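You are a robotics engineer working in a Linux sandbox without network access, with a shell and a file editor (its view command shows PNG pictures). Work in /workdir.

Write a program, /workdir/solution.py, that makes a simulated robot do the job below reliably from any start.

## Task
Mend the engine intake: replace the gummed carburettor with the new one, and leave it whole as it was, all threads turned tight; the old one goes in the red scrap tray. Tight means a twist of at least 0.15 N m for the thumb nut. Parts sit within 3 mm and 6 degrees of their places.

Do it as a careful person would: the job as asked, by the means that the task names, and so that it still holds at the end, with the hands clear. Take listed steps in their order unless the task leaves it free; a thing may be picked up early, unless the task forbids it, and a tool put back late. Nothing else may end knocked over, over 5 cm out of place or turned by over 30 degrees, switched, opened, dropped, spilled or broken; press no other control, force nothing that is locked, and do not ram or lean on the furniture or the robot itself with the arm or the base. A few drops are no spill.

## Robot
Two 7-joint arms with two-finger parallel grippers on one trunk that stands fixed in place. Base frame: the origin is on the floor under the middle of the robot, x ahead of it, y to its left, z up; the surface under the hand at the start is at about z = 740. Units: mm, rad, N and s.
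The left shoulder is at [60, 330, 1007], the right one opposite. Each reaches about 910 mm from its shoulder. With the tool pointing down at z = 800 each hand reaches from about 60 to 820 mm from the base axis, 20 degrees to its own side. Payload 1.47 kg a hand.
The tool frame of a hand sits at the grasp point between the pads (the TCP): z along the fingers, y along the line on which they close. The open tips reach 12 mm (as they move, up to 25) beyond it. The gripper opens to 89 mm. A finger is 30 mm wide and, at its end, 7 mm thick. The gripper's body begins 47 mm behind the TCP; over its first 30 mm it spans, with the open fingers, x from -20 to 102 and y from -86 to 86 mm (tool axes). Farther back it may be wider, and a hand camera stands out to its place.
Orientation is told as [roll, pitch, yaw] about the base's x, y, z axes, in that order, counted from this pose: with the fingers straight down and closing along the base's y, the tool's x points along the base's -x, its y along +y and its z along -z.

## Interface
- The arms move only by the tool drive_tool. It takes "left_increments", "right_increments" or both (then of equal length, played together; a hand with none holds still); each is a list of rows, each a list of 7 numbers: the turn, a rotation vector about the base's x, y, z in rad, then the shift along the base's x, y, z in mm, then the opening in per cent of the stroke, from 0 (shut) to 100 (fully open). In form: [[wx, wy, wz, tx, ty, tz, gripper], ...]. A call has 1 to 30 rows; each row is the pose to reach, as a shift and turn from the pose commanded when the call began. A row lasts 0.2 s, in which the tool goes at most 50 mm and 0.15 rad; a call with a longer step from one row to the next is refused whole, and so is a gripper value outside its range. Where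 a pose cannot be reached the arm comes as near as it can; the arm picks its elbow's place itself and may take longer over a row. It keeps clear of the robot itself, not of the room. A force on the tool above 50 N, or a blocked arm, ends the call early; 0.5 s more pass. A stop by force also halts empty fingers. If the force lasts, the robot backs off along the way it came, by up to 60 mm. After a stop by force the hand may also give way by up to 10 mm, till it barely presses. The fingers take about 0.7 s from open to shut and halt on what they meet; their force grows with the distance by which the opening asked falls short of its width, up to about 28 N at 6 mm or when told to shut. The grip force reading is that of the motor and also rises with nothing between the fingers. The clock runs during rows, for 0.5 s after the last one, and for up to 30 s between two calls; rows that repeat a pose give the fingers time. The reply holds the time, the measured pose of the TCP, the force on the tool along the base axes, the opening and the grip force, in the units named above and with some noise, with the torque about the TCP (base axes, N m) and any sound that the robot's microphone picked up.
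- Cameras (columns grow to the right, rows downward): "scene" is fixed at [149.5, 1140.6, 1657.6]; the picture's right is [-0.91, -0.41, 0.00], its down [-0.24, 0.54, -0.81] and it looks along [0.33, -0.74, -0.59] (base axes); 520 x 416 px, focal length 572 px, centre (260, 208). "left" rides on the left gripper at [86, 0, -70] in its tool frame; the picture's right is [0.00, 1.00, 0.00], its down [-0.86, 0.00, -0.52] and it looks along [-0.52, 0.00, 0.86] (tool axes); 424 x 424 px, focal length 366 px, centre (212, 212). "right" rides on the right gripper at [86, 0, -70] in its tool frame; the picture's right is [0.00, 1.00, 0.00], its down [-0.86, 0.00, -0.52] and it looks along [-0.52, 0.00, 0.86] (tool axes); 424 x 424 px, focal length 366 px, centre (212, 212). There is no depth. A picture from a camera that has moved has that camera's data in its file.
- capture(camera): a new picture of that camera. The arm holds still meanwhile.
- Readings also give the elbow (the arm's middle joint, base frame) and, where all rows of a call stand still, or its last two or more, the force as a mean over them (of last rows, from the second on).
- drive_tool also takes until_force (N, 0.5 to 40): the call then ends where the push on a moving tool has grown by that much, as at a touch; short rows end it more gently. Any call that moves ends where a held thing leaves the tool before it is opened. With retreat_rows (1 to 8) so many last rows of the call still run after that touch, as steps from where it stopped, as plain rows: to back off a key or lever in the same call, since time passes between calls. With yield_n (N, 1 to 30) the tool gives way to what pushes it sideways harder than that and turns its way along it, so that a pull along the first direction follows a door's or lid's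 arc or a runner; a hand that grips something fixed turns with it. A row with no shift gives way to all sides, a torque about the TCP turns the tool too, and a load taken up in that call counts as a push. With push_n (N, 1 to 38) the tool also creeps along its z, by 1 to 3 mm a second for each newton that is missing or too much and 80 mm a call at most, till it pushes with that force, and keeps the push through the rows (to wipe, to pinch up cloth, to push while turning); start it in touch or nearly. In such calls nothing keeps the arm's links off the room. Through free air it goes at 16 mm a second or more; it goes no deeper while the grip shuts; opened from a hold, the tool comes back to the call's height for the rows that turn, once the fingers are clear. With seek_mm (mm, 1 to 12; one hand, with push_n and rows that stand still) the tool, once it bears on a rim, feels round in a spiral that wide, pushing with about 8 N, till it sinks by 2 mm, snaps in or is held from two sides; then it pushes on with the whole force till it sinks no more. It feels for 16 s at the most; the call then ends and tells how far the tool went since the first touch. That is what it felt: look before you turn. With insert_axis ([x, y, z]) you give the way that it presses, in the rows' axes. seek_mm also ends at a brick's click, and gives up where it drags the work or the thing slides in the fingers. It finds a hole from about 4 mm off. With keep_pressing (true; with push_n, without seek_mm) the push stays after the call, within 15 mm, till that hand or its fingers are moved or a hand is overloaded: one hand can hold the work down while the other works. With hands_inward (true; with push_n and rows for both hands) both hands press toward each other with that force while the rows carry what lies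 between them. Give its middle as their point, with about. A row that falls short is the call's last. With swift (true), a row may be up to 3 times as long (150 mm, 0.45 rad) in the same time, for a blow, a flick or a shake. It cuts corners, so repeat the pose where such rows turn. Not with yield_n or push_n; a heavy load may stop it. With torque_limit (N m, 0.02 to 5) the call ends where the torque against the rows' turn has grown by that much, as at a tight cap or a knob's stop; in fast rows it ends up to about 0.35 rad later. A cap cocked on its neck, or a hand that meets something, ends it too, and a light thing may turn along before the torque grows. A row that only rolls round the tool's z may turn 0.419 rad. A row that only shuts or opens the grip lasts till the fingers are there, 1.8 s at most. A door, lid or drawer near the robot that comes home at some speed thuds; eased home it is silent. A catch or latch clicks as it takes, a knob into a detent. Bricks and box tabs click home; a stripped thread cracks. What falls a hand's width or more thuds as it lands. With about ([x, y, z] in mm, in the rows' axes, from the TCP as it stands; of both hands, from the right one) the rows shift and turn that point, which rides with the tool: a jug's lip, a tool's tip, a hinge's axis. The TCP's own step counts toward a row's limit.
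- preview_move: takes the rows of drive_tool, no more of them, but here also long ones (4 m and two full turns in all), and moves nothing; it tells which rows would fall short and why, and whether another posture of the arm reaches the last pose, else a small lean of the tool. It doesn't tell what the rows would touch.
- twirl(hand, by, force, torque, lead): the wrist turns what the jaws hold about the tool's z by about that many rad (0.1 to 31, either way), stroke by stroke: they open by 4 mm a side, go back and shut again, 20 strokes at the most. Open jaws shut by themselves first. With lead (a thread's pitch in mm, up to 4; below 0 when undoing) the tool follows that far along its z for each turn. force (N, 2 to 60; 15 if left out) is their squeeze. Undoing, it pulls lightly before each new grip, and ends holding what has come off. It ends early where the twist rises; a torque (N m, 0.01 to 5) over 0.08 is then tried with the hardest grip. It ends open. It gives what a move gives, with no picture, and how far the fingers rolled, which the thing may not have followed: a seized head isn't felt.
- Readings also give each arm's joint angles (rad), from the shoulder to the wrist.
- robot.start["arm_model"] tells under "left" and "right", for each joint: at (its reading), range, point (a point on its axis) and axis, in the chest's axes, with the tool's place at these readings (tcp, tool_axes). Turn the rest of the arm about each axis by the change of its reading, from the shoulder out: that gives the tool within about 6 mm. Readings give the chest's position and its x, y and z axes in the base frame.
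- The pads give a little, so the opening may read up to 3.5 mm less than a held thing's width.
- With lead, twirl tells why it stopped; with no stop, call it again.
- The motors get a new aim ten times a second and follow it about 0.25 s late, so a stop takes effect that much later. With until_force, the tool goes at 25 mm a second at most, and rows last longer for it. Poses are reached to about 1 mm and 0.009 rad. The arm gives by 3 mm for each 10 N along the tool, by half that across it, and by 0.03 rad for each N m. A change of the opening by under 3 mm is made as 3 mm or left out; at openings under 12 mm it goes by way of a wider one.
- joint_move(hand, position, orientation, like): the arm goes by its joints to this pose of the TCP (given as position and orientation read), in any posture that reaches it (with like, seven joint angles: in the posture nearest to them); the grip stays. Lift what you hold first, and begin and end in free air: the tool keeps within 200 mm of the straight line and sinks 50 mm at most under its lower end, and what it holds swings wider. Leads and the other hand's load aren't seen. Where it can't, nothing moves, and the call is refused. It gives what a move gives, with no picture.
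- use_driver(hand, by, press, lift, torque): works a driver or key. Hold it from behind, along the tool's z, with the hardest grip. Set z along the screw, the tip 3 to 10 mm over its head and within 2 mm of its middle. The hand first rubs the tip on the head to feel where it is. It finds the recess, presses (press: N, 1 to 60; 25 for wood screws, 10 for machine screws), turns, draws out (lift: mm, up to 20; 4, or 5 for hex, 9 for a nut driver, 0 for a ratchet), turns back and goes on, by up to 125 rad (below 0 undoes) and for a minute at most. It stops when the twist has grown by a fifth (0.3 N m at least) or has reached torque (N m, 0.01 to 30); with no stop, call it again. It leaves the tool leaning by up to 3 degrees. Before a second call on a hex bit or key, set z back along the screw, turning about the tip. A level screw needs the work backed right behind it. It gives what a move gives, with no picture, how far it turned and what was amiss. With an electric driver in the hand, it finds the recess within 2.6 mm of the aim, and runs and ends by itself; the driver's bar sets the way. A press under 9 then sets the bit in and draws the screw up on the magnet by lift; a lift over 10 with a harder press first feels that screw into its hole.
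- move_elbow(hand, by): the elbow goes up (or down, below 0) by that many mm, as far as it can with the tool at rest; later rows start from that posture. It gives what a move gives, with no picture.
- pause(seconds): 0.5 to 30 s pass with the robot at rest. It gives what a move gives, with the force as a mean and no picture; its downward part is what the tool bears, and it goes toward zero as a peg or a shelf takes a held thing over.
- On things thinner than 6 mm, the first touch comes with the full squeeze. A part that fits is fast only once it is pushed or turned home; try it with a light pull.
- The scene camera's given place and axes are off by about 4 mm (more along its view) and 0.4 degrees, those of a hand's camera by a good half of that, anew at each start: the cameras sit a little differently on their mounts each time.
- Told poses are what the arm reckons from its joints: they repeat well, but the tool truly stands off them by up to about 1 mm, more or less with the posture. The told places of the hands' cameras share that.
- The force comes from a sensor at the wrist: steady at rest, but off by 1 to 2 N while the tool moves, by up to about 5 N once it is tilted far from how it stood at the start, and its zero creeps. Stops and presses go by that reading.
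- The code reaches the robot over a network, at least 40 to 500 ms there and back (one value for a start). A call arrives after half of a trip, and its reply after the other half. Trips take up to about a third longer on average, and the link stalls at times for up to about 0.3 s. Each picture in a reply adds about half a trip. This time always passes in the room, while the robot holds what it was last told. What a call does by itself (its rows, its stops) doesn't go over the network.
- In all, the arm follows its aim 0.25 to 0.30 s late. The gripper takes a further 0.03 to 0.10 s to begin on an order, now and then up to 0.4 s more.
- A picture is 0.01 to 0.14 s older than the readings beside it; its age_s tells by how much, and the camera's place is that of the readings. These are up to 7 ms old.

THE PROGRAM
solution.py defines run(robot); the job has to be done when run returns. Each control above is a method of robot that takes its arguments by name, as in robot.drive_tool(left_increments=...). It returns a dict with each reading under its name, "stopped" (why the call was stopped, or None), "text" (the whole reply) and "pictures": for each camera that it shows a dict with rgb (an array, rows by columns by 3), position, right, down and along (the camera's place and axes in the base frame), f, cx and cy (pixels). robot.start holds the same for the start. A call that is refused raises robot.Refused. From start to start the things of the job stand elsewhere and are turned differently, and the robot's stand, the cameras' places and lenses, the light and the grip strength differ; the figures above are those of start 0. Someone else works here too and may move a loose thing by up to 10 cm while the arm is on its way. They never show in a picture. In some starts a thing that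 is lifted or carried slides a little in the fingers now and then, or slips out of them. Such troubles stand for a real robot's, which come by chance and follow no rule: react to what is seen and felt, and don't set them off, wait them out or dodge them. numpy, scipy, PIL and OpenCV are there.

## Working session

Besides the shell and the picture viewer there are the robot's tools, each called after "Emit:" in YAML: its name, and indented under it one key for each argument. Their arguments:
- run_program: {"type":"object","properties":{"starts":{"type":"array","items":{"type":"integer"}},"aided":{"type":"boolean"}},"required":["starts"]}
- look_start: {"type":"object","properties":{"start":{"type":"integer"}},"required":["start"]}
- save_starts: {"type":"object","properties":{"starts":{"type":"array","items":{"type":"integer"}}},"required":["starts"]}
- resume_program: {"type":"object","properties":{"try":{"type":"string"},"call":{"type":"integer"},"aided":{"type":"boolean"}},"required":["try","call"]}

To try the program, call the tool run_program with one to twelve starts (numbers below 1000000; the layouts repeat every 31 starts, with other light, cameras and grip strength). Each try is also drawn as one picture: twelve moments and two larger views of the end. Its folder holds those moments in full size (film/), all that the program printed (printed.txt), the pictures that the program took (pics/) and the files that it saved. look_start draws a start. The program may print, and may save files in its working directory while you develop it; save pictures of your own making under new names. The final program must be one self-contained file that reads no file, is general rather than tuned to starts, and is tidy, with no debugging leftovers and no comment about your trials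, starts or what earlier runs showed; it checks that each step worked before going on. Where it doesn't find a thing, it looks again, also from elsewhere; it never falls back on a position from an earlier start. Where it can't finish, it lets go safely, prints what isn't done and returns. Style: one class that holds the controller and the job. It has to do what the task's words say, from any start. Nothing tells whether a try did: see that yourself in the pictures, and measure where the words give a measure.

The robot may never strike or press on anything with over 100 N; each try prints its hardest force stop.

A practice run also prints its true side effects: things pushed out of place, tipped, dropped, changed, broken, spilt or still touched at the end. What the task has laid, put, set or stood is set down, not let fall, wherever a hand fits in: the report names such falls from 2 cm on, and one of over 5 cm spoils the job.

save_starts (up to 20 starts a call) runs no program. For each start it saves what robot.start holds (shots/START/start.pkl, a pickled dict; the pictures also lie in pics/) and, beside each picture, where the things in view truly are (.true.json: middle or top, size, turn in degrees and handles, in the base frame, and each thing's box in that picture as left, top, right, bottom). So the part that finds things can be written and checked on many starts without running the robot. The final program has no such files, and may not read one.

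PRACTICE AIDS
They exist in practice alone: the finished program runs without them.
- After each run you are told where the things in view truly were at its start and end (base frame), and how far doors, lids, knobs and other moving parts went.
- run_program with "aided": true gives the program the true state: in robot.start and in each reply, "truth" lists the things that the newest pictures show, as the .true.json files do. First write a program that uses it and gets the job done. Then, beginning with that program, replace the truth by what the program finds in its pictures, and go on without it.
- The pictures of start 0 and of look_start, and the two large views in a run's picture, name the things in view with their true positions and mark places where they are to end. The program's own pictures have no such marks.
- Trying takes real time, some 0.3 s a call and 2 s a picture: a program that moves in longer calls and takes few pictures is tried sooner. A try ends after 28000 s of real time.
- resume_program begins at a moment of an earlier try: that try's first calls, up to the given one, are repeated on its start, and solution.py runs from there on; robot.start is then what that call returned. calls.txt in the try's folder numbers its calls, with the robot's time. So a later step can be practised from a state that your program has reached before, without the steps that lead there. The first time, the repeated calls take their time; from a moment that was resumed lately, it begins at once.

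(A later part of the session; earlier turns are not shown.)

View /workdir/view/s0.png

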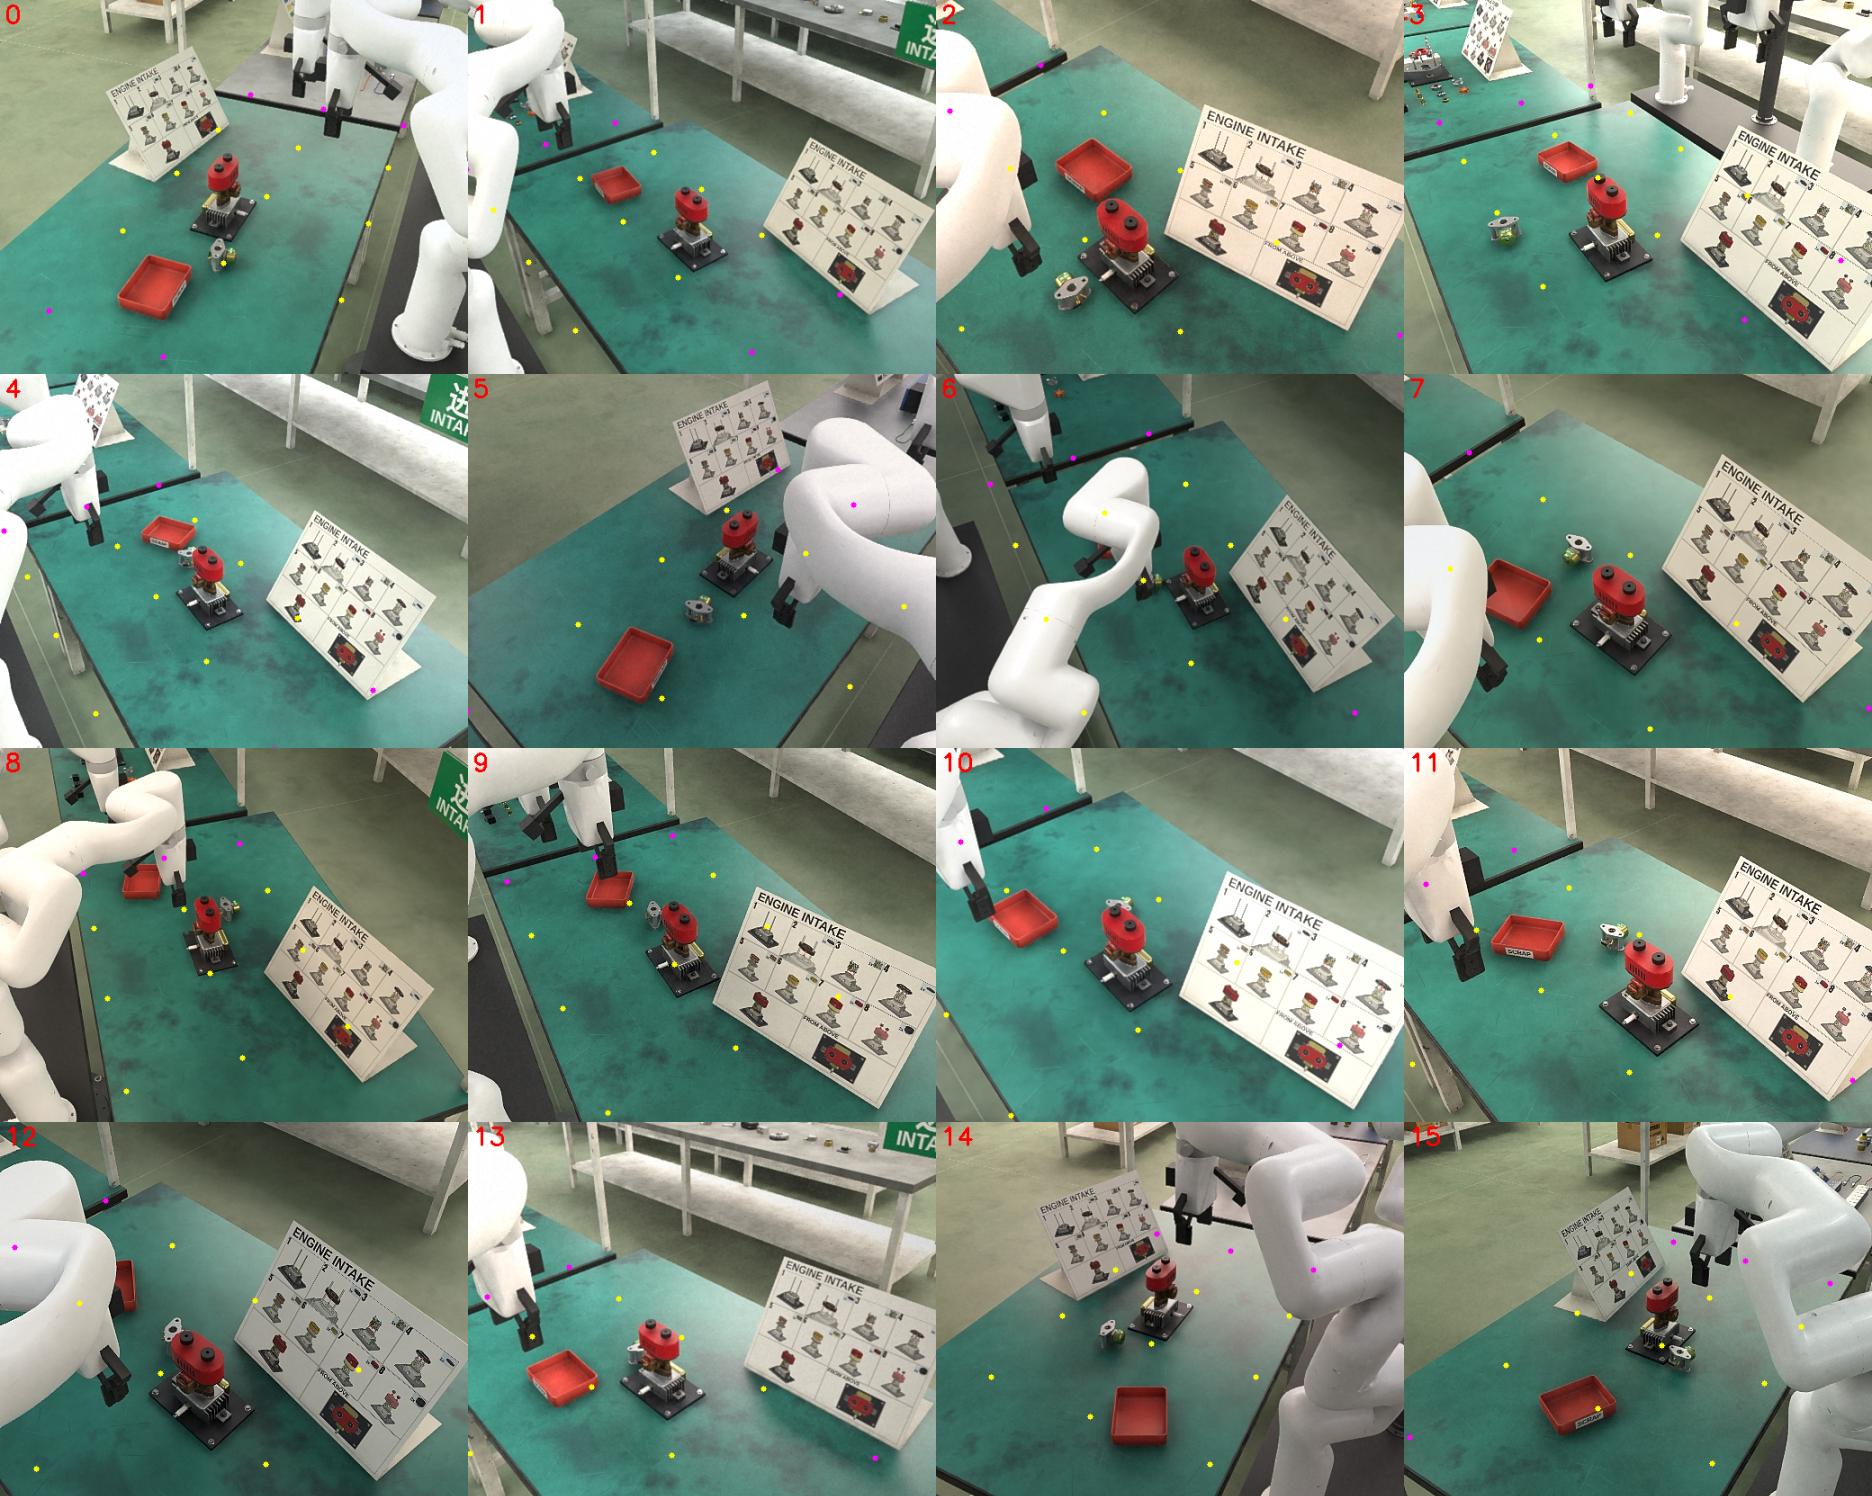

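View /workdir/view/s1.png

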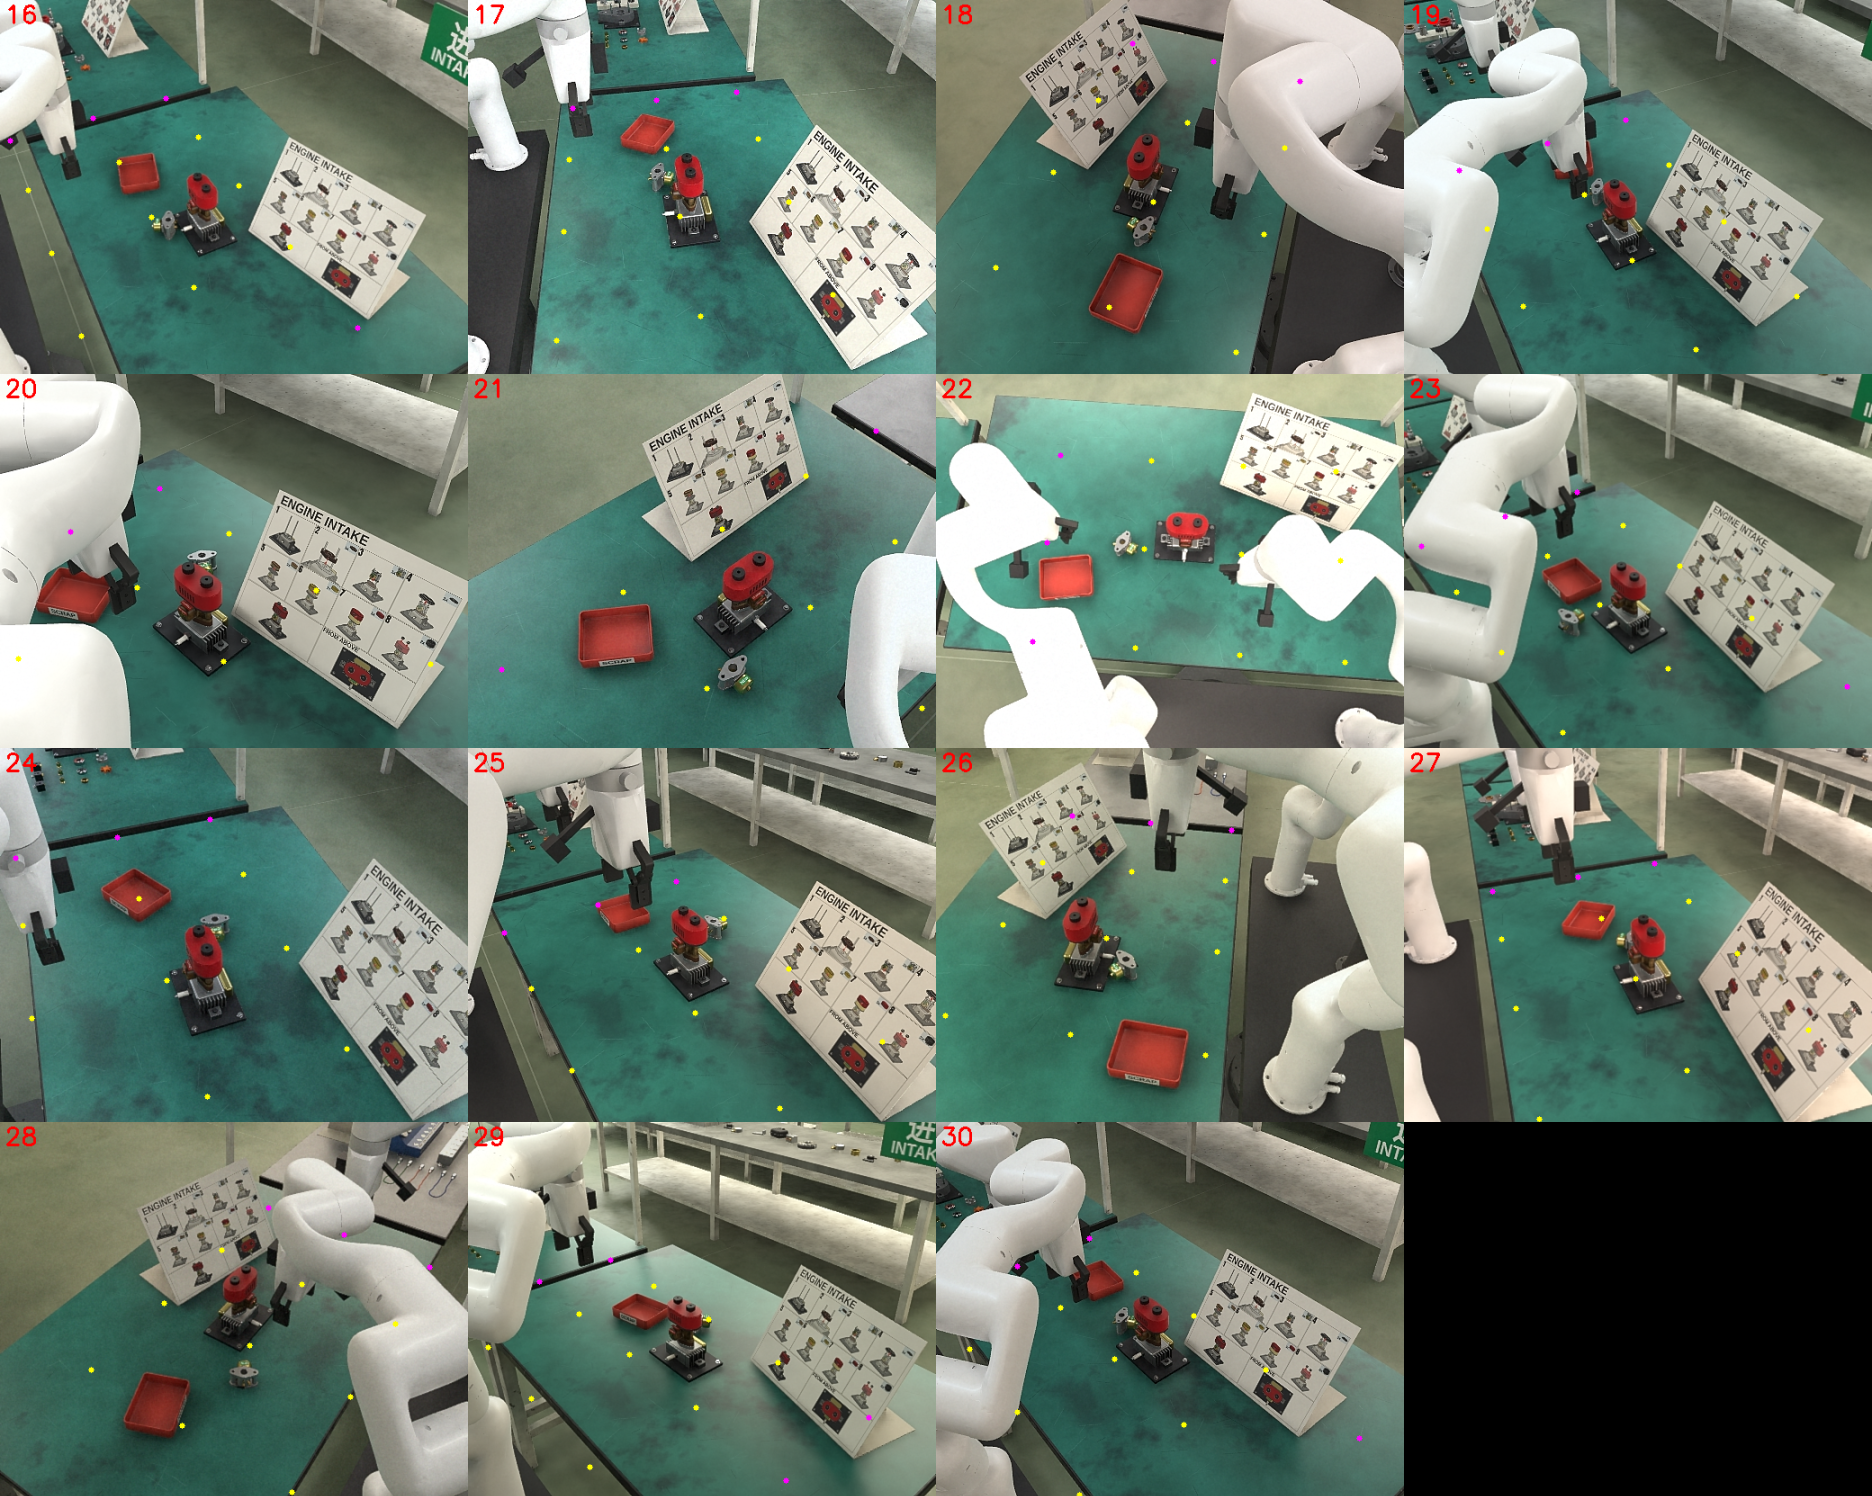

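```bash
cd /workdir; awk '/> fit_new/{f=1} f' runs/021_start2/log.txt | cut -c1-230 | head -120
```

```text
 442.8 #243 > fit_new
 442.8 #243  > mount new carburettor
 442.8 #243   > fetch new carburettor [(569.9 -120.5 865.3 y-90.0 t0.0)]
 442.8 #243    > take new carburettor [(569.9 -120.5 865.3 y-90.0 t0.0)]
 442.8 #243     > plan new carburettor [(569.9 -120.5 865.3 y-90.0 t0.0)]
 442.8 #243     < plan [right,grip(0.0 0.0 8.9 y-90.0 t0.0) w72 e0.0,(569.9 -120.5 865.3 y-90.0 t0.0)] 0.0s
 445.9 #244     . drive l 4  [666.1, 162.6, 1037.6] [0.0, -0.002, -0.955] F [0.1, -0.1, -0.7] T -0.01 w 88.7 q -0.037 2.447 
 452.3 #245     . joint l 0  [250.5, 479.8, 1129.0] [0.0, 0.0, 1.201] F [0.2, -0.1, 0.1] T -0.01 w 88.7 q -0.021 -2.585 
 458.5 #246     . joint r 0  [444.7, -103.5, 1039.4] [0.0, 0.002, 1.431] F [0.4, 0.3, -0.3] T 0.01 w 85.2 q 0.113 2.232 
 460.7 #247     . drive r 8  [445.0, -104.1, 843.8] [0.0, 0.002, 1.433] F [0.3, 0.4, 0.2] T 0.01 w 85.2 q 0.127 2.257 
 461.8 #248     . pause r 0  [444.7, -104.3, 843.8] [0.0, 0.0, 1.431] F [0.2, 0.6, 0.0] T 0.01 w 85.2 q 0.127 2.257 
 461.8 #249     capture right 22
 461.8 #249     > sight new carburettor view (444.4 -104.2 789.3 y172.1 t0.0) 25
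 461.8 #249      ~ cand new carburettor (444.7 -104.1 789.1 y172.0 t0.0)0.62/0 (444.7 -104.3 739.4 y90.0 t180.0)0.46/0 (448.4 -103.0 737.8 y0.0 t180.0)0.22/0 (444.2 -105.4 740.7 y-90.0 t180.0)0.20/0 0.6s
 461.8 #249     < sight True (444.7 -104.1 789.3 y172.0 t0.0) 
 461.8 #249     > grasp right new carburettor (444.7 -104.1 798.3 y90.0 t180.0)
 463.4 #250      . drive r 1  [444.7, -104.3, 843.8] [0.0, 0.0, 1.433] F [0.3, 0.6, 0.1] T 0.01 w 85.2 q 0.127 2.257 
 465.8 #251      . drive r 2 {'until_force': 5} [444.5, -103.5, 798.5] [0.0, 0.002, 1.433] F [0.4, 0.5, 0.1] T 0.01 w 85.2 q 0.016 2.246 
 467.3 #252      . drive r 1  [444.5, -103.5, 798.7] [0.0, 0.0, 1.431] F [0.2, 0.2, 0.0] T 0.01 w 72.1 q 0.016 2.246 
 468.4 #253      . pause r 0  [444.5, -103.5, 798.7] [0.0, 0.0, 1.431] F [0.1, 0.3, 0.0] T 0.0 w 72.1 q 0.016 2.246 
 468.4 #253      > lift right
 470.0 #254       . drive r 2 {'until_force': 12} [444.4, -103.6, 823.9] [0.0, 0.002, 1.431] F [0.2, 0.6, -2.0] T 0.0 w 72.1 q 0.016 2.246 
 470.0 #254    < take [right,(569.9 -120.5 865.3 y-90.0 t0.0)]
 470.0 #254   < fetch [right,(569.9 -120.5 865.3 y-90.0 t0.0)]
 470.0 #254   > hold_over right (569.9 -120.5 865.3 y-90.0 t0.0) 105.50
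 470.0 #254    > carry right (569.4 -120.7 992.2 y-90.0 t180.0)
 473.0 #255     . drive r 16  [495.0, -110.4, 909.2] [-0.002, 0.003, 2.11] F [0.3, 0.4, 0.2] T 0.0 w 0.0 q 0.03 1.504 ['stopped in row 11 (right hand): the held thing left the tool; the commanded pose is now the measured one']
 473.0 #255     !! carry the new carburettor slipped out of the fingers
 473.0 #255    !! hold_over the new carburettor slipped out of the fingers
 473.0 #255   !! mount the new carburettor slipped out of the fingers
 473.0 #255  !! fit_new the new carburettor slipped out of the fingers
 473.0 #255 > recover
 473.0 #255  > free_hands
 473.0 #255   > let_go right
 474.4 #256    . drive r 1  [494.9, -110.3, 908.9] [0.0, 0.003, 2.11] F [0.3, 0.4, 0.0] T 0.0 w 84.8 q 0.03 1.506 
 475.6 #257    . drive r 3  [494.6, -110.6, 978.7] [0.0, 0.003, 2.11] F [0.2, 0.4, -0.6] T 0.0 w 84.8 q 0.033 1.503 
 475.6 #257  > search new carburettor
 475.6 #257   > look_for new carburettor (569.9 -120.5 865.3 y90.0 t0.0) 60 2
 476.6 #258    . drive r 2  [494.4, -110.5, 1038.8] [-0.002, 0.003, 2.11] F [0.6, 0.4, -0.2] T 0.0 w 84.8 q 0.035 1.503 
 480.0 #259    . joint r 0  [593.5, -79.2, 1040.0] [-0.002, 0.002, -1.906] F [0.2, 0.7, -0.1] T 0.0 w 84.8 q 0.051 -0.785 
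 481.4 #260    . drive r 3  [593.1, -79.0, 986.4] [-0.004, 0.002, -1.906] F [0.4, 0.7, -0.3] T 0.0 w 88.7 q 0.054 -0.784 
 482.4 #261    . pause r 0  [593.1, -79.0, 986.7] [-0.002, 0.002, -1.906] F [0.4, 0.5, -0.1] T 0.0 w 88.7 q 0.054 -0.784 
 482.4 #262    capture right 23
 482.4 #262       TRUE new carburettor [338.0, -51.0, 765.0] -103.0 180
 482.4 #262    > sight new carburettor view (569.9 -120.5 865.3 y90.0 t0.0) 60
 482.4 #262     ~ cand new carburettor (604.1 -82.1 847.8 y25.8 t90.0)0.30/0 (554.8 -80.9 860.5 y-87.6 t90.0)0.30/0 (604.1 -68.8 846.9 y27.9 t90.0)0.28/0 (557.3 -86.7 848.2 y-28.5 t90.0)0.27/0 1.5s
 482.4 #262    < sight False (495.5 -110.7 899.8 y-149.1 t0.2) 
 485.2 #263    . drive r 2  [592.8, -79.4, 1039.0] [-0.002, 0.002, -1.906] F [0.2, 0.4, -0.5] T 0.01 w 88.7 q 0.059 -0.784 
 489.6 #264    . joint r 0  [556.3, -157.3, 1039.2] [-0.002, -0.002, 1.026] F [0.2, 0.8, -0.2] T 0.0 w 88.7 q -0.038 2.447 
 490.9 #265    . drive r 3  [556.6, -157.3, 986.0] [-0.002, -0.002, 1.028] F [0.4, 0.5, -0.1] T 0.0 w 88.7 q -0.037 2.445 
 491.9 #266    . pause r 0  [556.5, -157.3, 986.4] [-0.002, -0.002, 1.028] F [0.4, 0.6, 0.0] T 0.0 w 88.7 q -0.037 2.445 
 491.9 #267    capture right 24
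 491.9 #267    > sight new carburettor view (569.9 -120.5 865.3 y90.0 t0.0) 60
 491.9 #267     ~ cand new carburettor (535.5 -139.6 849.7 y-157.3 t90.0)0.31/0 (584.4 -159.1 859.4 y84.2 t90.0)0.30/0 (583.9 -142.1 851.7 y168.0 t90.0)0.28/0 (535.4 -155.8 846.8 y-153.8 t90.0)0.28/0 1.3s
 491.9 #267    < sight False (495.5 -110.7 899.8 y-149.1 t0.2) 
 491.9 #267   < look_for False
 494.4 #268   . drive r 2  [556.1, -157.4, 1039.1] [-0.002, -0.002, 1.028] F [0.2, 0.9, -0.6] T 0.0 w 88.7 q -0.037 2.445 
 497.2 #269   . joint r 0  [621.6, -161.3, 1040.0] [-0.002, -0.002, 2.762] F [-0.2, 0.5, -0.1] T 0.0 w 88.7 q 0.019 0.674 
 498.0 #270   . drive r 1  [621.5, -161.3, 1040.0] [-0.002, -0.002, 2.761] F [-0.1, 0.4, 0.0] T 0.0 w 88.7 q 0.017 0.675 
 499.1 #271   . pause r 0  [621.5, -161.3, 1039.9] [-0.002, -0.002, 2.761] F [-0.1, 0.5, -0.1] T 0.0 w 88.7 q 0.017 0.675 
 499.1 #272   capture right 25
 499.1 #272   > spot new carburettor view []
 499.1 #272    ~ cand new carburettor (329.0 -48.6 741.8 y-126.9 t180.0)0.64/0 (595.1 -100.6 784.6 y101.6 t90.0)0.34/0 (546.7 -116.4 785.0 y-79.3 t90.0)0.34/0 (586.8 -113.1 783.1 y111.0 t90.0)0.34/0 23.3s
 499.1 #272    > look_for new carburettor (329.0 -48.6 741.8 y-126.9 t180.0)
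 525.0 #273     . joint r 0  [334.5, -7.1, 1039.9] [0.002, -0.005, -1.501] F [0.1, 0.7, -0.2] T 0.01 w 88.7 q 0.04 -0.777 
 526.8 #274     . drive r 6  [335.0, -6.8, 912.8] [0.0, -0.005, -1.502] F [0.2, 0.7, -0.3] T 0.01 w 88.7 q 0.056 -0.773 
 527.9 #275     . pause r 0  [335.1, -6.9, 913.0] [0.0, -0.004, -1.505] F [0.3, 0.4, -0.2] T 0.01 w 88.7 q 0.056 -0.773 
 527.9 #276     capture right 26
 527.9 #276     > sight new carburettor view (329.0 -48.6 741.8 y-126.9 t180.0) 45
 527.9 #276      ~ cand new carburettor (328.8 -49.5 740.2 y0.0 t180.0)0.58/0 (328.8 -49.1 740.7 y104.0 t180.0)0.43/0 (328.8 -49.3 790.4 y-103.5 t0.0)0.38/0 (328.8 -49.8 789.7 y76.5 t0.0)0.34/0 0.7s
 527.9 #276     < sight True (328.8 -49.5 739.3 y0.0 t180.0) 
 527.9 #276    < look_for True
 527.9 #276   < spot True
 527.9 #276  < search True
 527.9 #276 > fit_new
 527.9 #276  > mount new carburettor
 527.9 #276   > fetch new carburettor [(569.9 -120.5 865.3 y-90.0 t0.0)]
 527.9 #276    > take new carburettor [(569.9 -120.5 865.3 y-90.0 t0.0)]
 527.9 #276     > plan new carburettor [(569.9 -120.5 865.3 y-90.0 t0.0)]
 527.9 #276     < plan [right,grip(-0.0 -1.6 -23.7 y-90.0 t130.0) w72 e0.7,(380.0 -70.0 782.3 y180.0 t90.0)] 2.8s
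 532.9 #277     . drive r 4  [334.8, -7.6, 1039.7] [0.0, -0.004, -1.505] F [0.2, 0.6, -0.5] T 0.01 w 88.7 q 0.065 -0.78 
 536.5 #278     . joint r 0  [330.2, -49.9, 1039.8] [-0.003, 0.874, 2.904] F [0.4, 0.4, -0.1] T -0.06 w 88.7 q 0.501 1.709 
 539.1 #279     . drive r 9  [330.2, -49.2, 837.6] [-0.003, 0.874, 2.904] F [0.4, 0.4, 0.0] T -0.06 w 84.8 q 0.74 2.47 
 540.1 #280     . pause r 0  [330.3, -49.5, 837.8] [-0.003, 0.874, 2.904] F [0.4, 0.4, 0.0] T -0.05 w 84.8 q 0.74 2.468 
 540.1 #281     capture right 27
 540.1 #281     > sight new carburettor view (328.8 -49.5 739.3 y0.0 t180.0) 25
 540.1 #281      ~ cand new carburettor (329.0 -49.3 740.1 y76.0 t180.0)0.67/0 (329.0 -49.3 790.6 y-103.2 t0.0)0.53/0 (329.0 -49.3 740.5 y180.0 t180.0)0.48/0 (328.2 -50.1 737.4 y72.6 t180.0)0.25/0 0.6s
 540.1 #281     < sight True (329.0 -49.3 739.3 y76.0 t180.0) 
 540.1 #281     > grasp right new carburettor (330.5 -49.7 763.0 y166.8 t130.0)
 541.7 #282      . drive r 1  [330.3, -49.5, 837.8] [-0.003, 0.874, 2.904] F [0.5, 0.5, -0.1] T -0.07 w 84.8 q 0.74 2.468 
 545.3 #283      . drive r 3 {'until_force': 5} [330.9, -49.3, 763.6] [-0.005, 0.874, 2.904] F [0.8, 0.9, 0.2] T -0.1 w 84.8 q 0.677 2.735 
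 546.9 #284      . drive r 1  [330.6, -49.6, 763.1] [0.0, 0.872, 2.915] F [0.2, 0.5, 0.0] T -0.08 w 71.6 q 0.677 2.733 
 547.9 #285      . pause r 0  [330.6, -49.6, 763.1] [0.0, 0.872, 2.915] F [0.2, 0.3, 0.0] T -0.05 w 71.6 q 0.677 2.733 
 547.9 #285      > lift right
 550.1 #286       . drive r 2 {'until_force': 12} [330.1, -49.2, 788.1] [-0.004, 0.874, 2.908] F [0.5, 0.0, -0.7] T -0.08 w 71.6 q 0.705 2.658 
 550.1 #286    < take [right,(380.0 -70.0 782.3 y180.0 t90.0)]
 550.1 #286    > set_down right (380.0 -70.0 782.3 y180.0 t90.0)
 550.1 #286     > carry right (380.1 -93.8 800.7 y89.5 t140.0)
 550.1 #287      !! carry the robot refused a move (row 5 steps farther than a row can; nothing moved)
 550.1 #287     !! set_down the robot refused a move (row 5 steps farther than a row can; nothing moved)
 550.1 #287    !! fetch the robot refused a move (row 5 steps farther than a row can; nothing moved)
 550.1 #287   !! mount the robot refused a move (row 5 steps farther than a row can; nothing moved)
 550.1 #287  !! fit_new the robot refused a move (row 5 steps farther than a row can; nothing moved)
 550.1 #287 > recover
 550.1 #287  > free_hands
 550.1 #287   > put_aside right
 550.1 #287    > set_down right (380.0 -70.0 782.3 y180.0 t90.0)
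 550.1 #287     > carry right (380.1 -93.8 800.7 y89.5 t140.0)
 550.1 #288      !! carry the robot refused a move (row 5 steps farther than a row can; nothing moved)
 550.1 #288     !! set_down the robot refused a move (row 5 steps farther than a row can; nothing moved)
 550.1 #288    !! put_aside the robot refused a move (row 5 steps farther than a row can; nothing moved)
 550.1 #288   !! free_hands the robot refused a move (row 5 steps farther than a row can; nothing moved)
 550.1 #288  !! recover the robot refused a move (row 5 steps farther than a row can; nothing moved)
 550.1 #288 > recover
 550.1 #288  > free_hands
 550.1 #288   > put_aside right
 550.1 #288    > set_down right (380.0 -70.0 782.3 y180.0 t90.0)
 550.1 #288     > carry right (380.1 -93.8 800.7 y89.5 t140.0)
 550.1 #289      !! carry the robot refused a move (row 5 steps farther than a row can; nothing moved)
 550.1 #289     !! set_down the robot refused a move (row 5 steps farther than a row can; nothing moved)
```

```bash
cd /workdir; grep -v '^ *[0-9.]* #[0-9]* *\. ' runs/021_start4/log.txt | grep -v 'regrip\|threaded\|> sight\|> lift\|> let_go\|> carry\|> feel_down\|TRUE' | cut -c1-200 | head -220
```

```text
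   0.0 #0 > find_engine
   0.0 #0  > look_at_scene
   6.0 #3   capture scene 1
   6.0 #3  < look_at_scene view
   6.0 #3   ~ find_resting (666.8 -116.2 910.2 y90.0 t0.0) 0.55 4.0s
   6.0 #3  > measure_engine (666.8 -116.2 910.2 y90.0 t0.0)
  14.7 #7   capture right 2
  14.7 #7    ~ find_resting (670.4 -121.4 909.8 y89.5 t0.0) 0.67 0.5s
  18.5 #11   capture right 3
  24.6 #16   capture right 4
  30.7 #21   capture right 5
  30.7 #21   > touch_nut right (670.4 -121.4 909.8 y89.5 t0.0)
  39.9 #25   < touch_nut 927.84
  39.9 #25   > note_engine (670.1 -120.3 909.8 y89.5 t0.0)
  39.9 #25  < measure_engine True
  39.9 #25 > find_loose_things
  39.9 #25  > search new carburettor
  45.5 #30   capture right 6
  45.5 #30   > spot new carburettor view []
  45.5 #30    ~ cand new carburettor (844.0 -208.2 788.5 y9.8 t90.0)0.35/0 (860.3 -205.0 789.7 y10.2 t90.0)0.34/0 (684.2 -139.4 788.3 y91.5 t90.0)0.32/0 (850.7 -156.0 789.3 y-170.1 t90.0)0.31/0 21.8s
  45.5 #30    > look_for new carburettor (844.0 -208.2 788.5 y9.8 t90.0)
  77.3 #34     capture right 7
  77.3 #34      ~ cand new carburettor (886.2 -258.1 782.7 y-10.1 t90.0)0.18/0 (884.5 -242.2 782.1 y0.9 t90.0)0.17/0 (883.0 -242.2 782.8 y0.4 t90.0)0.17/0 (837.9 -196.0 774.2 y101.2 t90.0)0.16/0 1.5s
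  77.3 #34     < sight False None 
  77.3 #34    < look_for False
  77.3 #34   < spot False
  77.3 #34   > look_at_scene
  83.0 #37    capture scene 8
  83.0 #37   < look_at_scene view
  83.0 #37   > spot new carburettor view [(844.0 -208.2 788.5 y9.8 t90.0)]
  83.0 #37    ~ cand new carburettor (1560.6 701.5 773.7 y159.8 t90.0)0.41/0 (1540.2 675.7 773.6 y158.1 t90.0)0.39/0 (1046.5 -54.1 773.9 y149.5 t90.0)0.39/0 (1568.8 708.4 773.7 y154.3 t90.0)0.37/0 52.
  83.0 #37    > look_for new carburettor (1560.6 701.5 773.7 y159.8 t90.0)
 119.3 #41     capture left 9
 119.3 #41      ~ cand new carburettor 0.0s
 119.3 #41     < sight False None 
 119.3 #41    < look_for False
 119.3 #41    > look_for new carburettor (1540.2 675.7 773.6 y158.1 t90.0)
 125.4 #46     capture left 10
 125.4 #46      ~ cand new carburettor 0.0s
 125.4 #46     < sight False None 
 125.4 #46    < look_for False
 125.4 #46   < spot False
 133.4 #51   capture left 11
 133.4 #51   > spot new carburettor view [(844.0 -208.2 788.5 y9.8 t90.0),(1560.6 701.5 773.7 y159.8 t90.0),(1540.2 675.7 773.6 y158.1 t90.0)]
 133.4 #51    ~ cand new carburettor (125.6 370.7 773.8 y-121.4 t90.0)0.35/0 (128.0 367.5 773.8 y-121.4 t90.0)0.34/0 (103.2 400.6 773.8 y-121.1 t90.0)0.32/0 (103.3 400.4 773.9 y-121.1 t90.0)0.32/0 19.
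 133.4 #51    > look_for new carburettor (125.6 370.7 773.8 y-121.4 t90.0)
 133.4 #51    < look_for False
 133.4 #51   < spot False
 158.6 #55   capture left 12
 158.6 #55   > spot new carburettor view [4]
 158.6 #55    ~ cand new carburettor (516.7 608.4 781.1 y180.0 t90.0)0.26/0 (467.1 608.7 781.9 y-179.2 t90.0)0.26/0 (503.6 608.5 780.7 y179.3 t90.0)0.25/0 (439.9 608.8 781.7 y179.2 t90.0)0.24/0 15.3s
 158.6 #55   < spot False
 180.4 #59   capture left 13
 180.4 #59   > spot new carburettor view [4]
 180.4 #59    ~ cand new carburettor (969.5 367.0 774.2 y78.8 t90.0)0.30/0 (1058.7 497.7 773.8 y135.5 t90.0)0.28/0 (1074.1 504.4 773.8 y135.5 t90.0)0.27/0 (921.5 558.2 782.2 y-177.5 t90.0)0.17/0 15.0s
 180.4 #59   < spot False
 200.5 #63   capture left 14
 200.5 #63   > spot new carburettor view [4]
 200.5 #63    ~ cand new carburettor (711.6 69.2 789.6 y136.2 t0.0)0.59/0 (711.3 69.2 740.0 y-45.0 t180.0)0.46/0 (685.8 -62.3 773.6 y70.4 t90.0)0.37/0 (701.8 97.6 774.3 y120.6 t90.0)0.37/0 6.1s
 200.5 #63    > look_for new carburettor (711.6 69.2 789.6 y136.2 t0.0)
 216.1 #67     capture left 15
 216.1 #67      ~ cand new carburettor (708.7 67.9 790.0 y136.6 t0.0)0.60/0 (706.7 69.4 789.3 y133.1 t0.0)0.40/0 (708.6 68.0 740.1 y26.6 t180.0)0.40/0 (706.9 67.6 737.5 y0.0 t180.0)0.27/0 0.9s
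 216.1 #67     < sight True (708.7 67.9 789.8 y136.6 t0.0) 
 216.1 #67    < look_for True
 216.1 #67   < spot True
 216.1 #67  < search True
 216.1 #67  > search scrap tray
 234.3 #73   capture right 16
 234.3 #73   > spot scrap tray view []
 234.3 #73    ~ cand scrap tray (722.5 231.6 781.3 y124.0 t0.0)0.54/0 (724.6 221.7 780.5 y31.7 t0.0)0.40/0 (740.3 195.2 783.5 y120.8 t0.0)0.39/0 (728.1 217.8 782.9 y121.5 t0.0)0.39/0 0.4s
 234.3 #73    > look_for scrap tray (722.5 231.6 781.3 y124.0 t0.0)
 250.3 #78     capture left 17
 250.3 #78      ~ cand scrap tray (727.2 237.6 770.3 y122.1 t0.0)0.81/0 (721.4 242.2 775.2 y121.9 t0.0)0.73/0 (709.1 261.7 775.7 y122.0 t0.0)0.46/0 (720.6 238.7 774.1 y125.0 t0.0)0.43/0 0.2s
 250.3 #78     < sight True (727.2 237.6 774.8 y122.1 t0.0) 
 250.3 #78    < look_for True
 250.3 #78   < spot True
 250.3 #78  < search True
 250.3 #78 > remove_nuts
 250.3 #78  > remove_nut first thumb nut
 250.3 #78   > reach_nut first thumb nut 1
 351.4 #132   > put_aside right
 351.4 #132    > set_down right (620.0 -310.0 757.8 y-120.0 t0.0)
 362.6 #135     < feel_down 0.05
 366.1 #139     capture right 18
 366.1 #139      ~ cand first thumb nut (619.7 -309.4 759.6 y7.1 t0.0)0.73/0 (619.8 -309.8 757.8 y96.1 t40.1)0.46/0 (619.5 -311.5 740.8 y-90.0 t180.0)0.38/0 (618.2 -316.3 752.8 y-103.1 t90.0)0.35/0 0.
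 366.1 #139     < sight True (619.7 -309.4 757.8 y-119.8 t0.0) 
 366.1 #139  > remove_nut second thumb nut
 366.1 #139   > reach_nut second thumb nut 1
 460.1 #192   > put_aside right
 460.1 #192    > set_down right (480.0 -170.0 757.8 y-90.0 t0.0)
 468.5 #196     < feel_down -0.05
 472.0 #200     capture right 19
 472.0 #200      ~ cand second thumb nut (479.3 -168.3 759.5 y-4.1 t0.0)0.73/0 (479.5 -168.6 757.6 y130.6 t40.1)0.45/0 (479.5 -168.6 757.8 y135.2 t40.1)0.45/0 (475.4 -171.6 758.7 y-138.4 t40.1)0.36/0 
 472.0 #200     < sight True (479.3 -168.3 757.8 y-89.8 t0.0) 
 472.0 #200 > remove_cleaner
 472.0 #200  > take air cleaner
 472.0 #200   > plan air cleaner []
 472.0 #200   < plan [right,grip(0.0 0.0 -26.6 y180.0 t0.0) w60 e0.0,(490.0 -40.0 783.8 y30.0 t0.0)] 0.1s
 479.4 #205   capture right 20
 479.4 #205    ~ cand air cleaner (670.1 -120.0 909.4 y89.4 t0.0)0.80/0 (670.1 -121.9 908.6 y89.2 t0.0)0.46/0 (657.0 -116.3 910.6 y60.5 t0.0)0.28/0 (682.8 -116.7 910.1 y118.2 t0.0)0.28/0 0.2s
 479.4 #205   < sight True (670.1 -120.0 909.8 y89.4 t0.0) mounted
 479.4 #205   > grasp right air cleaner (670.1 -120.0 883.3 y0.0 t180.0)
 490.4 #210  < take [right,(490.0 -40.0 783.8 y30.0 t0.0)]
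 490.4 #210  > set_down right (490.0 -40.0 783.8 y30.0 t0.0)
 498.9 #214   < feel_down 3.70
 502.3 #218   capture right 21
 502.3 #218    ~ cand air cleaner (490.4 -41.1 783.6 y29.1 t0.0)0.87/0 (490.4 -41.1 783.6 y29.1 t0.0)0.87/0 (499.9 -51.0 783.1 y58.8 t0.0)0.30/0 (495.0 -38.6 783.5 y29.1 t0.0)0.30/0 0.1s
 502.3 #218   < sight True (490.4 -41.1 783.8 y29.1 t0.0) 
 510.5 #223  capture right 22
 510.5 #223   ~ cand filter base (664.8 -124.0 909.5 y129.6 t0.0)0.16/1 (669.2 -117.7 909.6 y163.3 t0.0)0.15/1 (665.0 -118.1 910.5 y-2.9 t0.0)0.13/1 (664.0 -124.1 908.8 y95.2 t0.0)0.12/1 0.2s
 510.5 #223  < sight False None 
 510.5 #223   ~ cand gummed carburettor (669.8 -120.7 866.5 y-90.4 t0.0)0.71/0 (669.5 -120.8 816.8 y-116.6 t180.0)0.27/0 (664.0 -127.0 814.5 y0.0 t180.0)0.26/0 (669.9 -120.8 866.3 y-118.0 t0.0)0.26/0 
 510.5 #223  < sight True (669.8 -120.7 865.8 y-90.4 t0.0) 
 510.5 #223 > scrap_old
 510.5 #223  > review scrap tray
 510.5 #223   > look_for scrap tray (727.2 237.6 774.8 y122.1 t0.0)
 523.9 #229    capture left 23
 523.9 #229     ~ cand scrap tray (721.0 242.5 775.4 y121.9 t0.0)0.74/0 (724.1 238.3 773.6 y121.6 t0.0)0.62/0 (708.7 262.3 775.5 y122.0 t0.0)0.45/0 (702.6 242.6 777.1 y32.0 t0.0)0.43/0 0.2s
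 523.9 #229    < sight True (721.0 242.5 774.8 y121.9 t0.0) 
 523.9 #229   < look_for True
 523.9 #229  > fetch gummed carburettor [24]
 523.9 #229   > take gummed carburettor [24]
 523.9 #229    > plan gummed carburettor [24]
 523.9 #229    < plan [right,grip(0.0 0.0 8.9 y-90.0 t0.0) w72 e0.0,(500.0 -290.0 789.8 y-150.0 t0.0)] 1.9s
 541.0 #235    capture right 24
 541.0 #235     ~ cand gummed carburettor (669.7 -120.3 865.1 y-90.5 t0.0)0.66/0 (693.7 -115.6 815.5 y0.0 t180.0)0.27/0 (684.4 -122.3 818.9 y90.0 t180.0)0.26/0 (679.4 -116.0 816.1 y90.0 t180.0)0.26/0 
 541.0 #235    < sight True (669.7 -120.3 865.8 y-90.5 t0.0) mounted
 541.0 #235    > grasp right gummed carburettor (669.7 -120.3 874.8 y0.0 t180.0)
 553.4 #240   < take [right,(500.0 -290.0 789.8 y-150.0 t0.0)]
 553.4 #240   > set_down right (500.0 -290.0 789.8 y-150.0 t0.0)
 561.8 #244    < feel_down 0.20
 565.3 #248    capture right 25
 565.3 #248     ~ cand gummed carburettor (501.3 -292.1 789.5 y-150.0 t0.0)0.75/0 (501.3 -292.1 739.3 y0.0 t180.0)0.49/0 (485.5 -294.9 788.9 y174.5 t0.0)0.28/0 (510.9 -267.5 763.3 y-47.9 t90.0)0.27/0 
 565.3 #248    < sight True (501.3 -292.1 789.8 y-150.0 t0.0) 
 565.3 #248   > take gummed carburettor [24]
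 565.3 #248    > plan gummed carburettor [24]
 565.3 #248    < plan [left,grip(-0.0 -4.1 8.2 y-90.0 t20.0) w72 e0.0,(728.7 247.3 793.8 y-58.1 t0.0)] 0.2s
 581.8 #254    capture left 26
 581.8 #254     ~ cand gummed carburettor (501.4 -290.0 789.2 y-149.8 t0.0)0.62/0 (490.9 -288.7 736.8 y63.4 t180.0)0.23/0 (484.9 -294.0 787.9 y179.9 t0.0)0.20/0 (476.8 -282.0 768.3 y99.5 t90.0)0.20/0 
 581.8 #254    < sight True (501.4 -290.0 789.8 y-149.8 t0.0) 
 581.8 #254    > grasp left gummed carburettor (499.3 -286.5 798.0 y120.2 t160.0)
 590.6 #259   < take [left,(728.7 247.3 793.8 y-58.1 t0.0)]
 590.6 #259  < fetch [left,(728.7 247.3 793.8 y-58.1 t0.0)]
 590.6 #259  > set_down left (728.7 247.3 793.8 y-58.1 t0.0)
 603.5 #263   < feel_down -0.20
 607.0 #267   capture left 27
 607.0 #267    ~ cand gummed carburettor (728.8 248.4 793.3 y122.7 t0.0)0.57/0 (728.8 248.4 793.4 y-57.3 t0.0)0.55/0 (721.4 227.3 773.7 y-161.1 t90.0)0.25/0 (726.0 238.4 744.0 y166.0 t180.0)0.22/0 0.9
 607.0 #267   < sight True (728.8 248.4 793.8 y122.7 t0.0) 
 607.0 #267  > review scrap tray
 607.0 #267   > look_for scrap tray (721.0 242.5 774.8 y121.9 t0.0)
 616.7 #272    capture left 28
 616.7 #272     ~ cand scrap tray (726.1 243.9 770.5 y122.0 t0.0)0.79/0 (719.7 255.1 769.4 y122.1 t0.0)0.53/0 (715.7 236.1 775.1 y122.0 t0.0)0.48/0 (705.4 232.3 779.5 y32.2 t0.0)0.29/0 0.1s
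 616.7 #272    < sight True (726.1 243.9 774.8 y122.0 t0.0) 
 616.7 #272   < look_for True
 616.7 #272  > review gummed carburettor
 616.7 #272   > look_for gummed carburettor (728.8 248.4 793.8 y122.7 t0.0)
 622.5 #277    capture left 29
 622.5 #277     ~ cand gummed carburettor (733.4 247.3 794.7 y-57.4 t0.0)0.80/0 (733.4 247.3 794.6 y-57.3 t0.0)0.80/0 (733.6 247.4 744.4 y90.0 t180.0)0.56/0 (731.8 272.3 772.9 y21.5 t90.0)0.24/0 2.0s
 622.5 #277    < sight True (733.4 247.3 793.8 y-57.4 t0.0) 
 622.5 #277   < look_for True
 622.5 #277 > fit_new
 622.5 #277  > mount new carburettor
 622.5 #277   > fetch new carburettor [(670.1 -120.3 865.8 y-90.5 t0.0)]
 622.5 #277    > take new carburettor [(670.1 -120.3 865.8 y-90.5 t0.0)]
 622.5 #277     > plan new carburettor [(670.1 -120.3 865.8 y-90.5 t0.0)]
 622.5 #277     < plan [left,grip(0.0 4.1 8.2 y90.0 t20.0) w72 e0.0,(500.0 -290.0 789.8 y30.0 t0.0)] 1.4s
 636.2 #282     capture left 30
 636.2 #282      ~ cand new carburettor (707.0 69.8 789.0 y136.6 t0.0)0.59/0 (706.9 70.1 739.1 y-26.6 t180.0)0.25/0 (697.7 89.7 772.7 y-86.6 t90.0)0.16/0 (688.4 75.5 771.9 y-166.9 t90.0)0.16/0 0.4s
 636.2 #282     < sight True (707.0 69.8 789.8 y136.6 t0.0) 
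 636.2 #282     > grasp left new carburettor (704.2 66.8 798.0 y-133.4 t160.0)
 644.8 #287    < take [left,(500.0 -290.0 789.8 y30.0 t0.0)]
 644.8 #287    > set_down left (500.0 -290.0 789.8 y30.0 t0.0)
 656.2 #291     < feel_down 0.00
 659.8 #295     capture left 31
 659.8 #295      ~ cand new carburettor (501.6 -289.4 789.0 y29.7 t0.0)0.60/0 (503.6 -274.0 771.1 y103.2 t90.0)0.17/0 (477.5 -301.1 772.3 y-2.2 t90.0)0.17/0 (524.0 -271.2 773.0 y51.5 t90.0)0.17/0 0.5s
 659.8 #295     < sight True (501.6 -289.4 789.8 y29.7 t0.0) 
 659.8 #295    > take new carburettor [(670.1 -120.3 865.8 y-90.5 t0.0)]
 659.8 #295     > plan new carburettor [(670.1 -120.3 865.8 y-90.5 t0.0)]
 659.8 #295     < plan [right,grip(0.0 0.0 8.9 y-90.0 t0.0) w72 e0.0,(670.1 -120.3 865.8 y-90.5 t0.0)] 0.0s
 671.1 #301     capture right 32
 671.1 #301      ~ cand new carburettor (501.5 -291.9 789.1 y29.5 t0.0)0.68/0 (501.4 -291.9 739.2 y-26.6 t180.0)0.53/0 (497.0 -296.5 790.2 y39.3 t0.0)0.26/0 (503.7 -293.3 787.2 y12.9 t0.0)0.24/0 0.6s
 671.1 #301     < sight True (501.5 -291.9 789.8 y29.5 t0.0) 
 671.1 #301     > grasp right new carburettor (501.5 -291.9 798.8 y0.0 t180.0)
 679.7 #306    < take [right,(670.1 -120.3 865.8 y-90.5 t0.0)]
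 679.7 #306   < fetch [right,(670.1 -120.3 865.8 y-90.5 t0.0)]
 679.7 #306   > hold_over right (670.1 -120.3 865.8 y-90.5 t0.0) 105.50
 688.5 #309    > check_grip right
 689.6 #311     capture right 33
 689.6 #311      ~ find_held (670.0 -120.5 982.4 y-90.2 t0.1) 0.70 0.0s
 689.6 #311    < check_grip grip (-0.0 -0.0 9.9 y-89.8 t0.2) part (670.0 -120.5 982.4 y-90.2 t0.1)
 691.0 #312    > settle right (670.0 -120.3 875.8 y179.6 t179.8)
 701.4 #316   < feel_down -0.49
 705.0 #320   capture right 34
 705.0 #320    ~ cand new carburettor (670.5 -120.6 864.9 y-90.7 t0.0)0.67/0 (671.9 -120.7 816.6 y0.0 t180.0)0.29/0 (665.3 -124.8 861.5 y-89.9 t90.0)0.28/0 (670.0 -127.7 851.0 y18.3 t90.0)0.27/0 0.4s
 705.0 #320   < sight True (670.5 -120.6 865.8 y-90.7 t0.0) mounted
 705.0 #320 > fit_cleaner
 705.0 #320  > mount air cleaner
 705.0 #320   > fetch air cleaner [(670.1 -120.3 909.8 y89.5 t0.0)]
 705.0 #320    > take air cleaner [(670.1 -120.3 909.8 y89.5 t0.0)]
 705.0 #320     > plan air cleaner [(670.1 -120.3 909.8 y89.5 t0.0)]
 705.0 #320     < plan [right,grip(0.0 0.0 -26.6 y180.0 t0.0) w60 e0.0,(670.1 -120.3 909.8 y89.5 t0.0)] 0.0s
 712.6 #325     capture right 35
 712.6 #325      ~ cand air cleaner (490.4 -41.4 783.7 y29.2 t0.0)0.88/0 (490.4 -41.4 783.7 y29.2 t0.0)0.88/0 (486.9 -28.2 782.9 y179.6 t0.0)0.31/0 (486.9 -28.2 782.9 y-0.4 t0.0)0.31/0 0.2s
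 712.6 #325     < sight True (490.4 -41.4 783.8 y29.2 t0.0) 
 712.6 #325     > grasp right air cleaner (490.4 -41.4 757.3 y153.4 t180.0)
 722.0 #330    < take [right,(670.1 -120.3 909.8 y89.5 t0.0)]
 722.0 #330   < fetch [right,(670.1 -120.3 909.8 y89.5 t0.0)]
 722.0 #330   > hold_over right (670.1 -120.3 909.8 y89.5 t0.0) 55.50
 727.6 #332    > check_grip right
 728.7 #334     capture right 36
 728.7 #334      ~ find_held (670.1 -119.8 977.0 y88.6 t0.2) 0.70 0.0s
 728.7 #334    < check_grip grip (0.2 0.1 -22.1 y-179.2 t0.3) part (670.1 -119.8 977.0 y88.6 t0.2)
 730.1 #335    > settle right (670.0 -120.2 887.7 y-89.2 t179.7)
 738.4 #339   < feel_down -0.23
 742.1 #343   capture right 37
 742.1 #343    ~ cand air cleaner (670.6 -120.1 909.6 y89.7 t0.0)0.82/0 (657.5 -116.4 910.3 y60.4 t0.0)0.29/0 (682.9 -116.6 911.0 y118.3 t0.0)0.24/0 (657.3 -123.5 909.6 y119.3 t0.0)0.24/0 0.2s
 742.1 #343   < sight True (670.6 -120.1 909.8 y89.7 t0.0) mounted
 742.1 #343 > screw_on first thumb nut
 742.1 #343  > start_nut first thumb nut
 742.1 #343   > fetch first thumb nut [(669.8 -147.3 933.8 y89.5 t0.0)]
```

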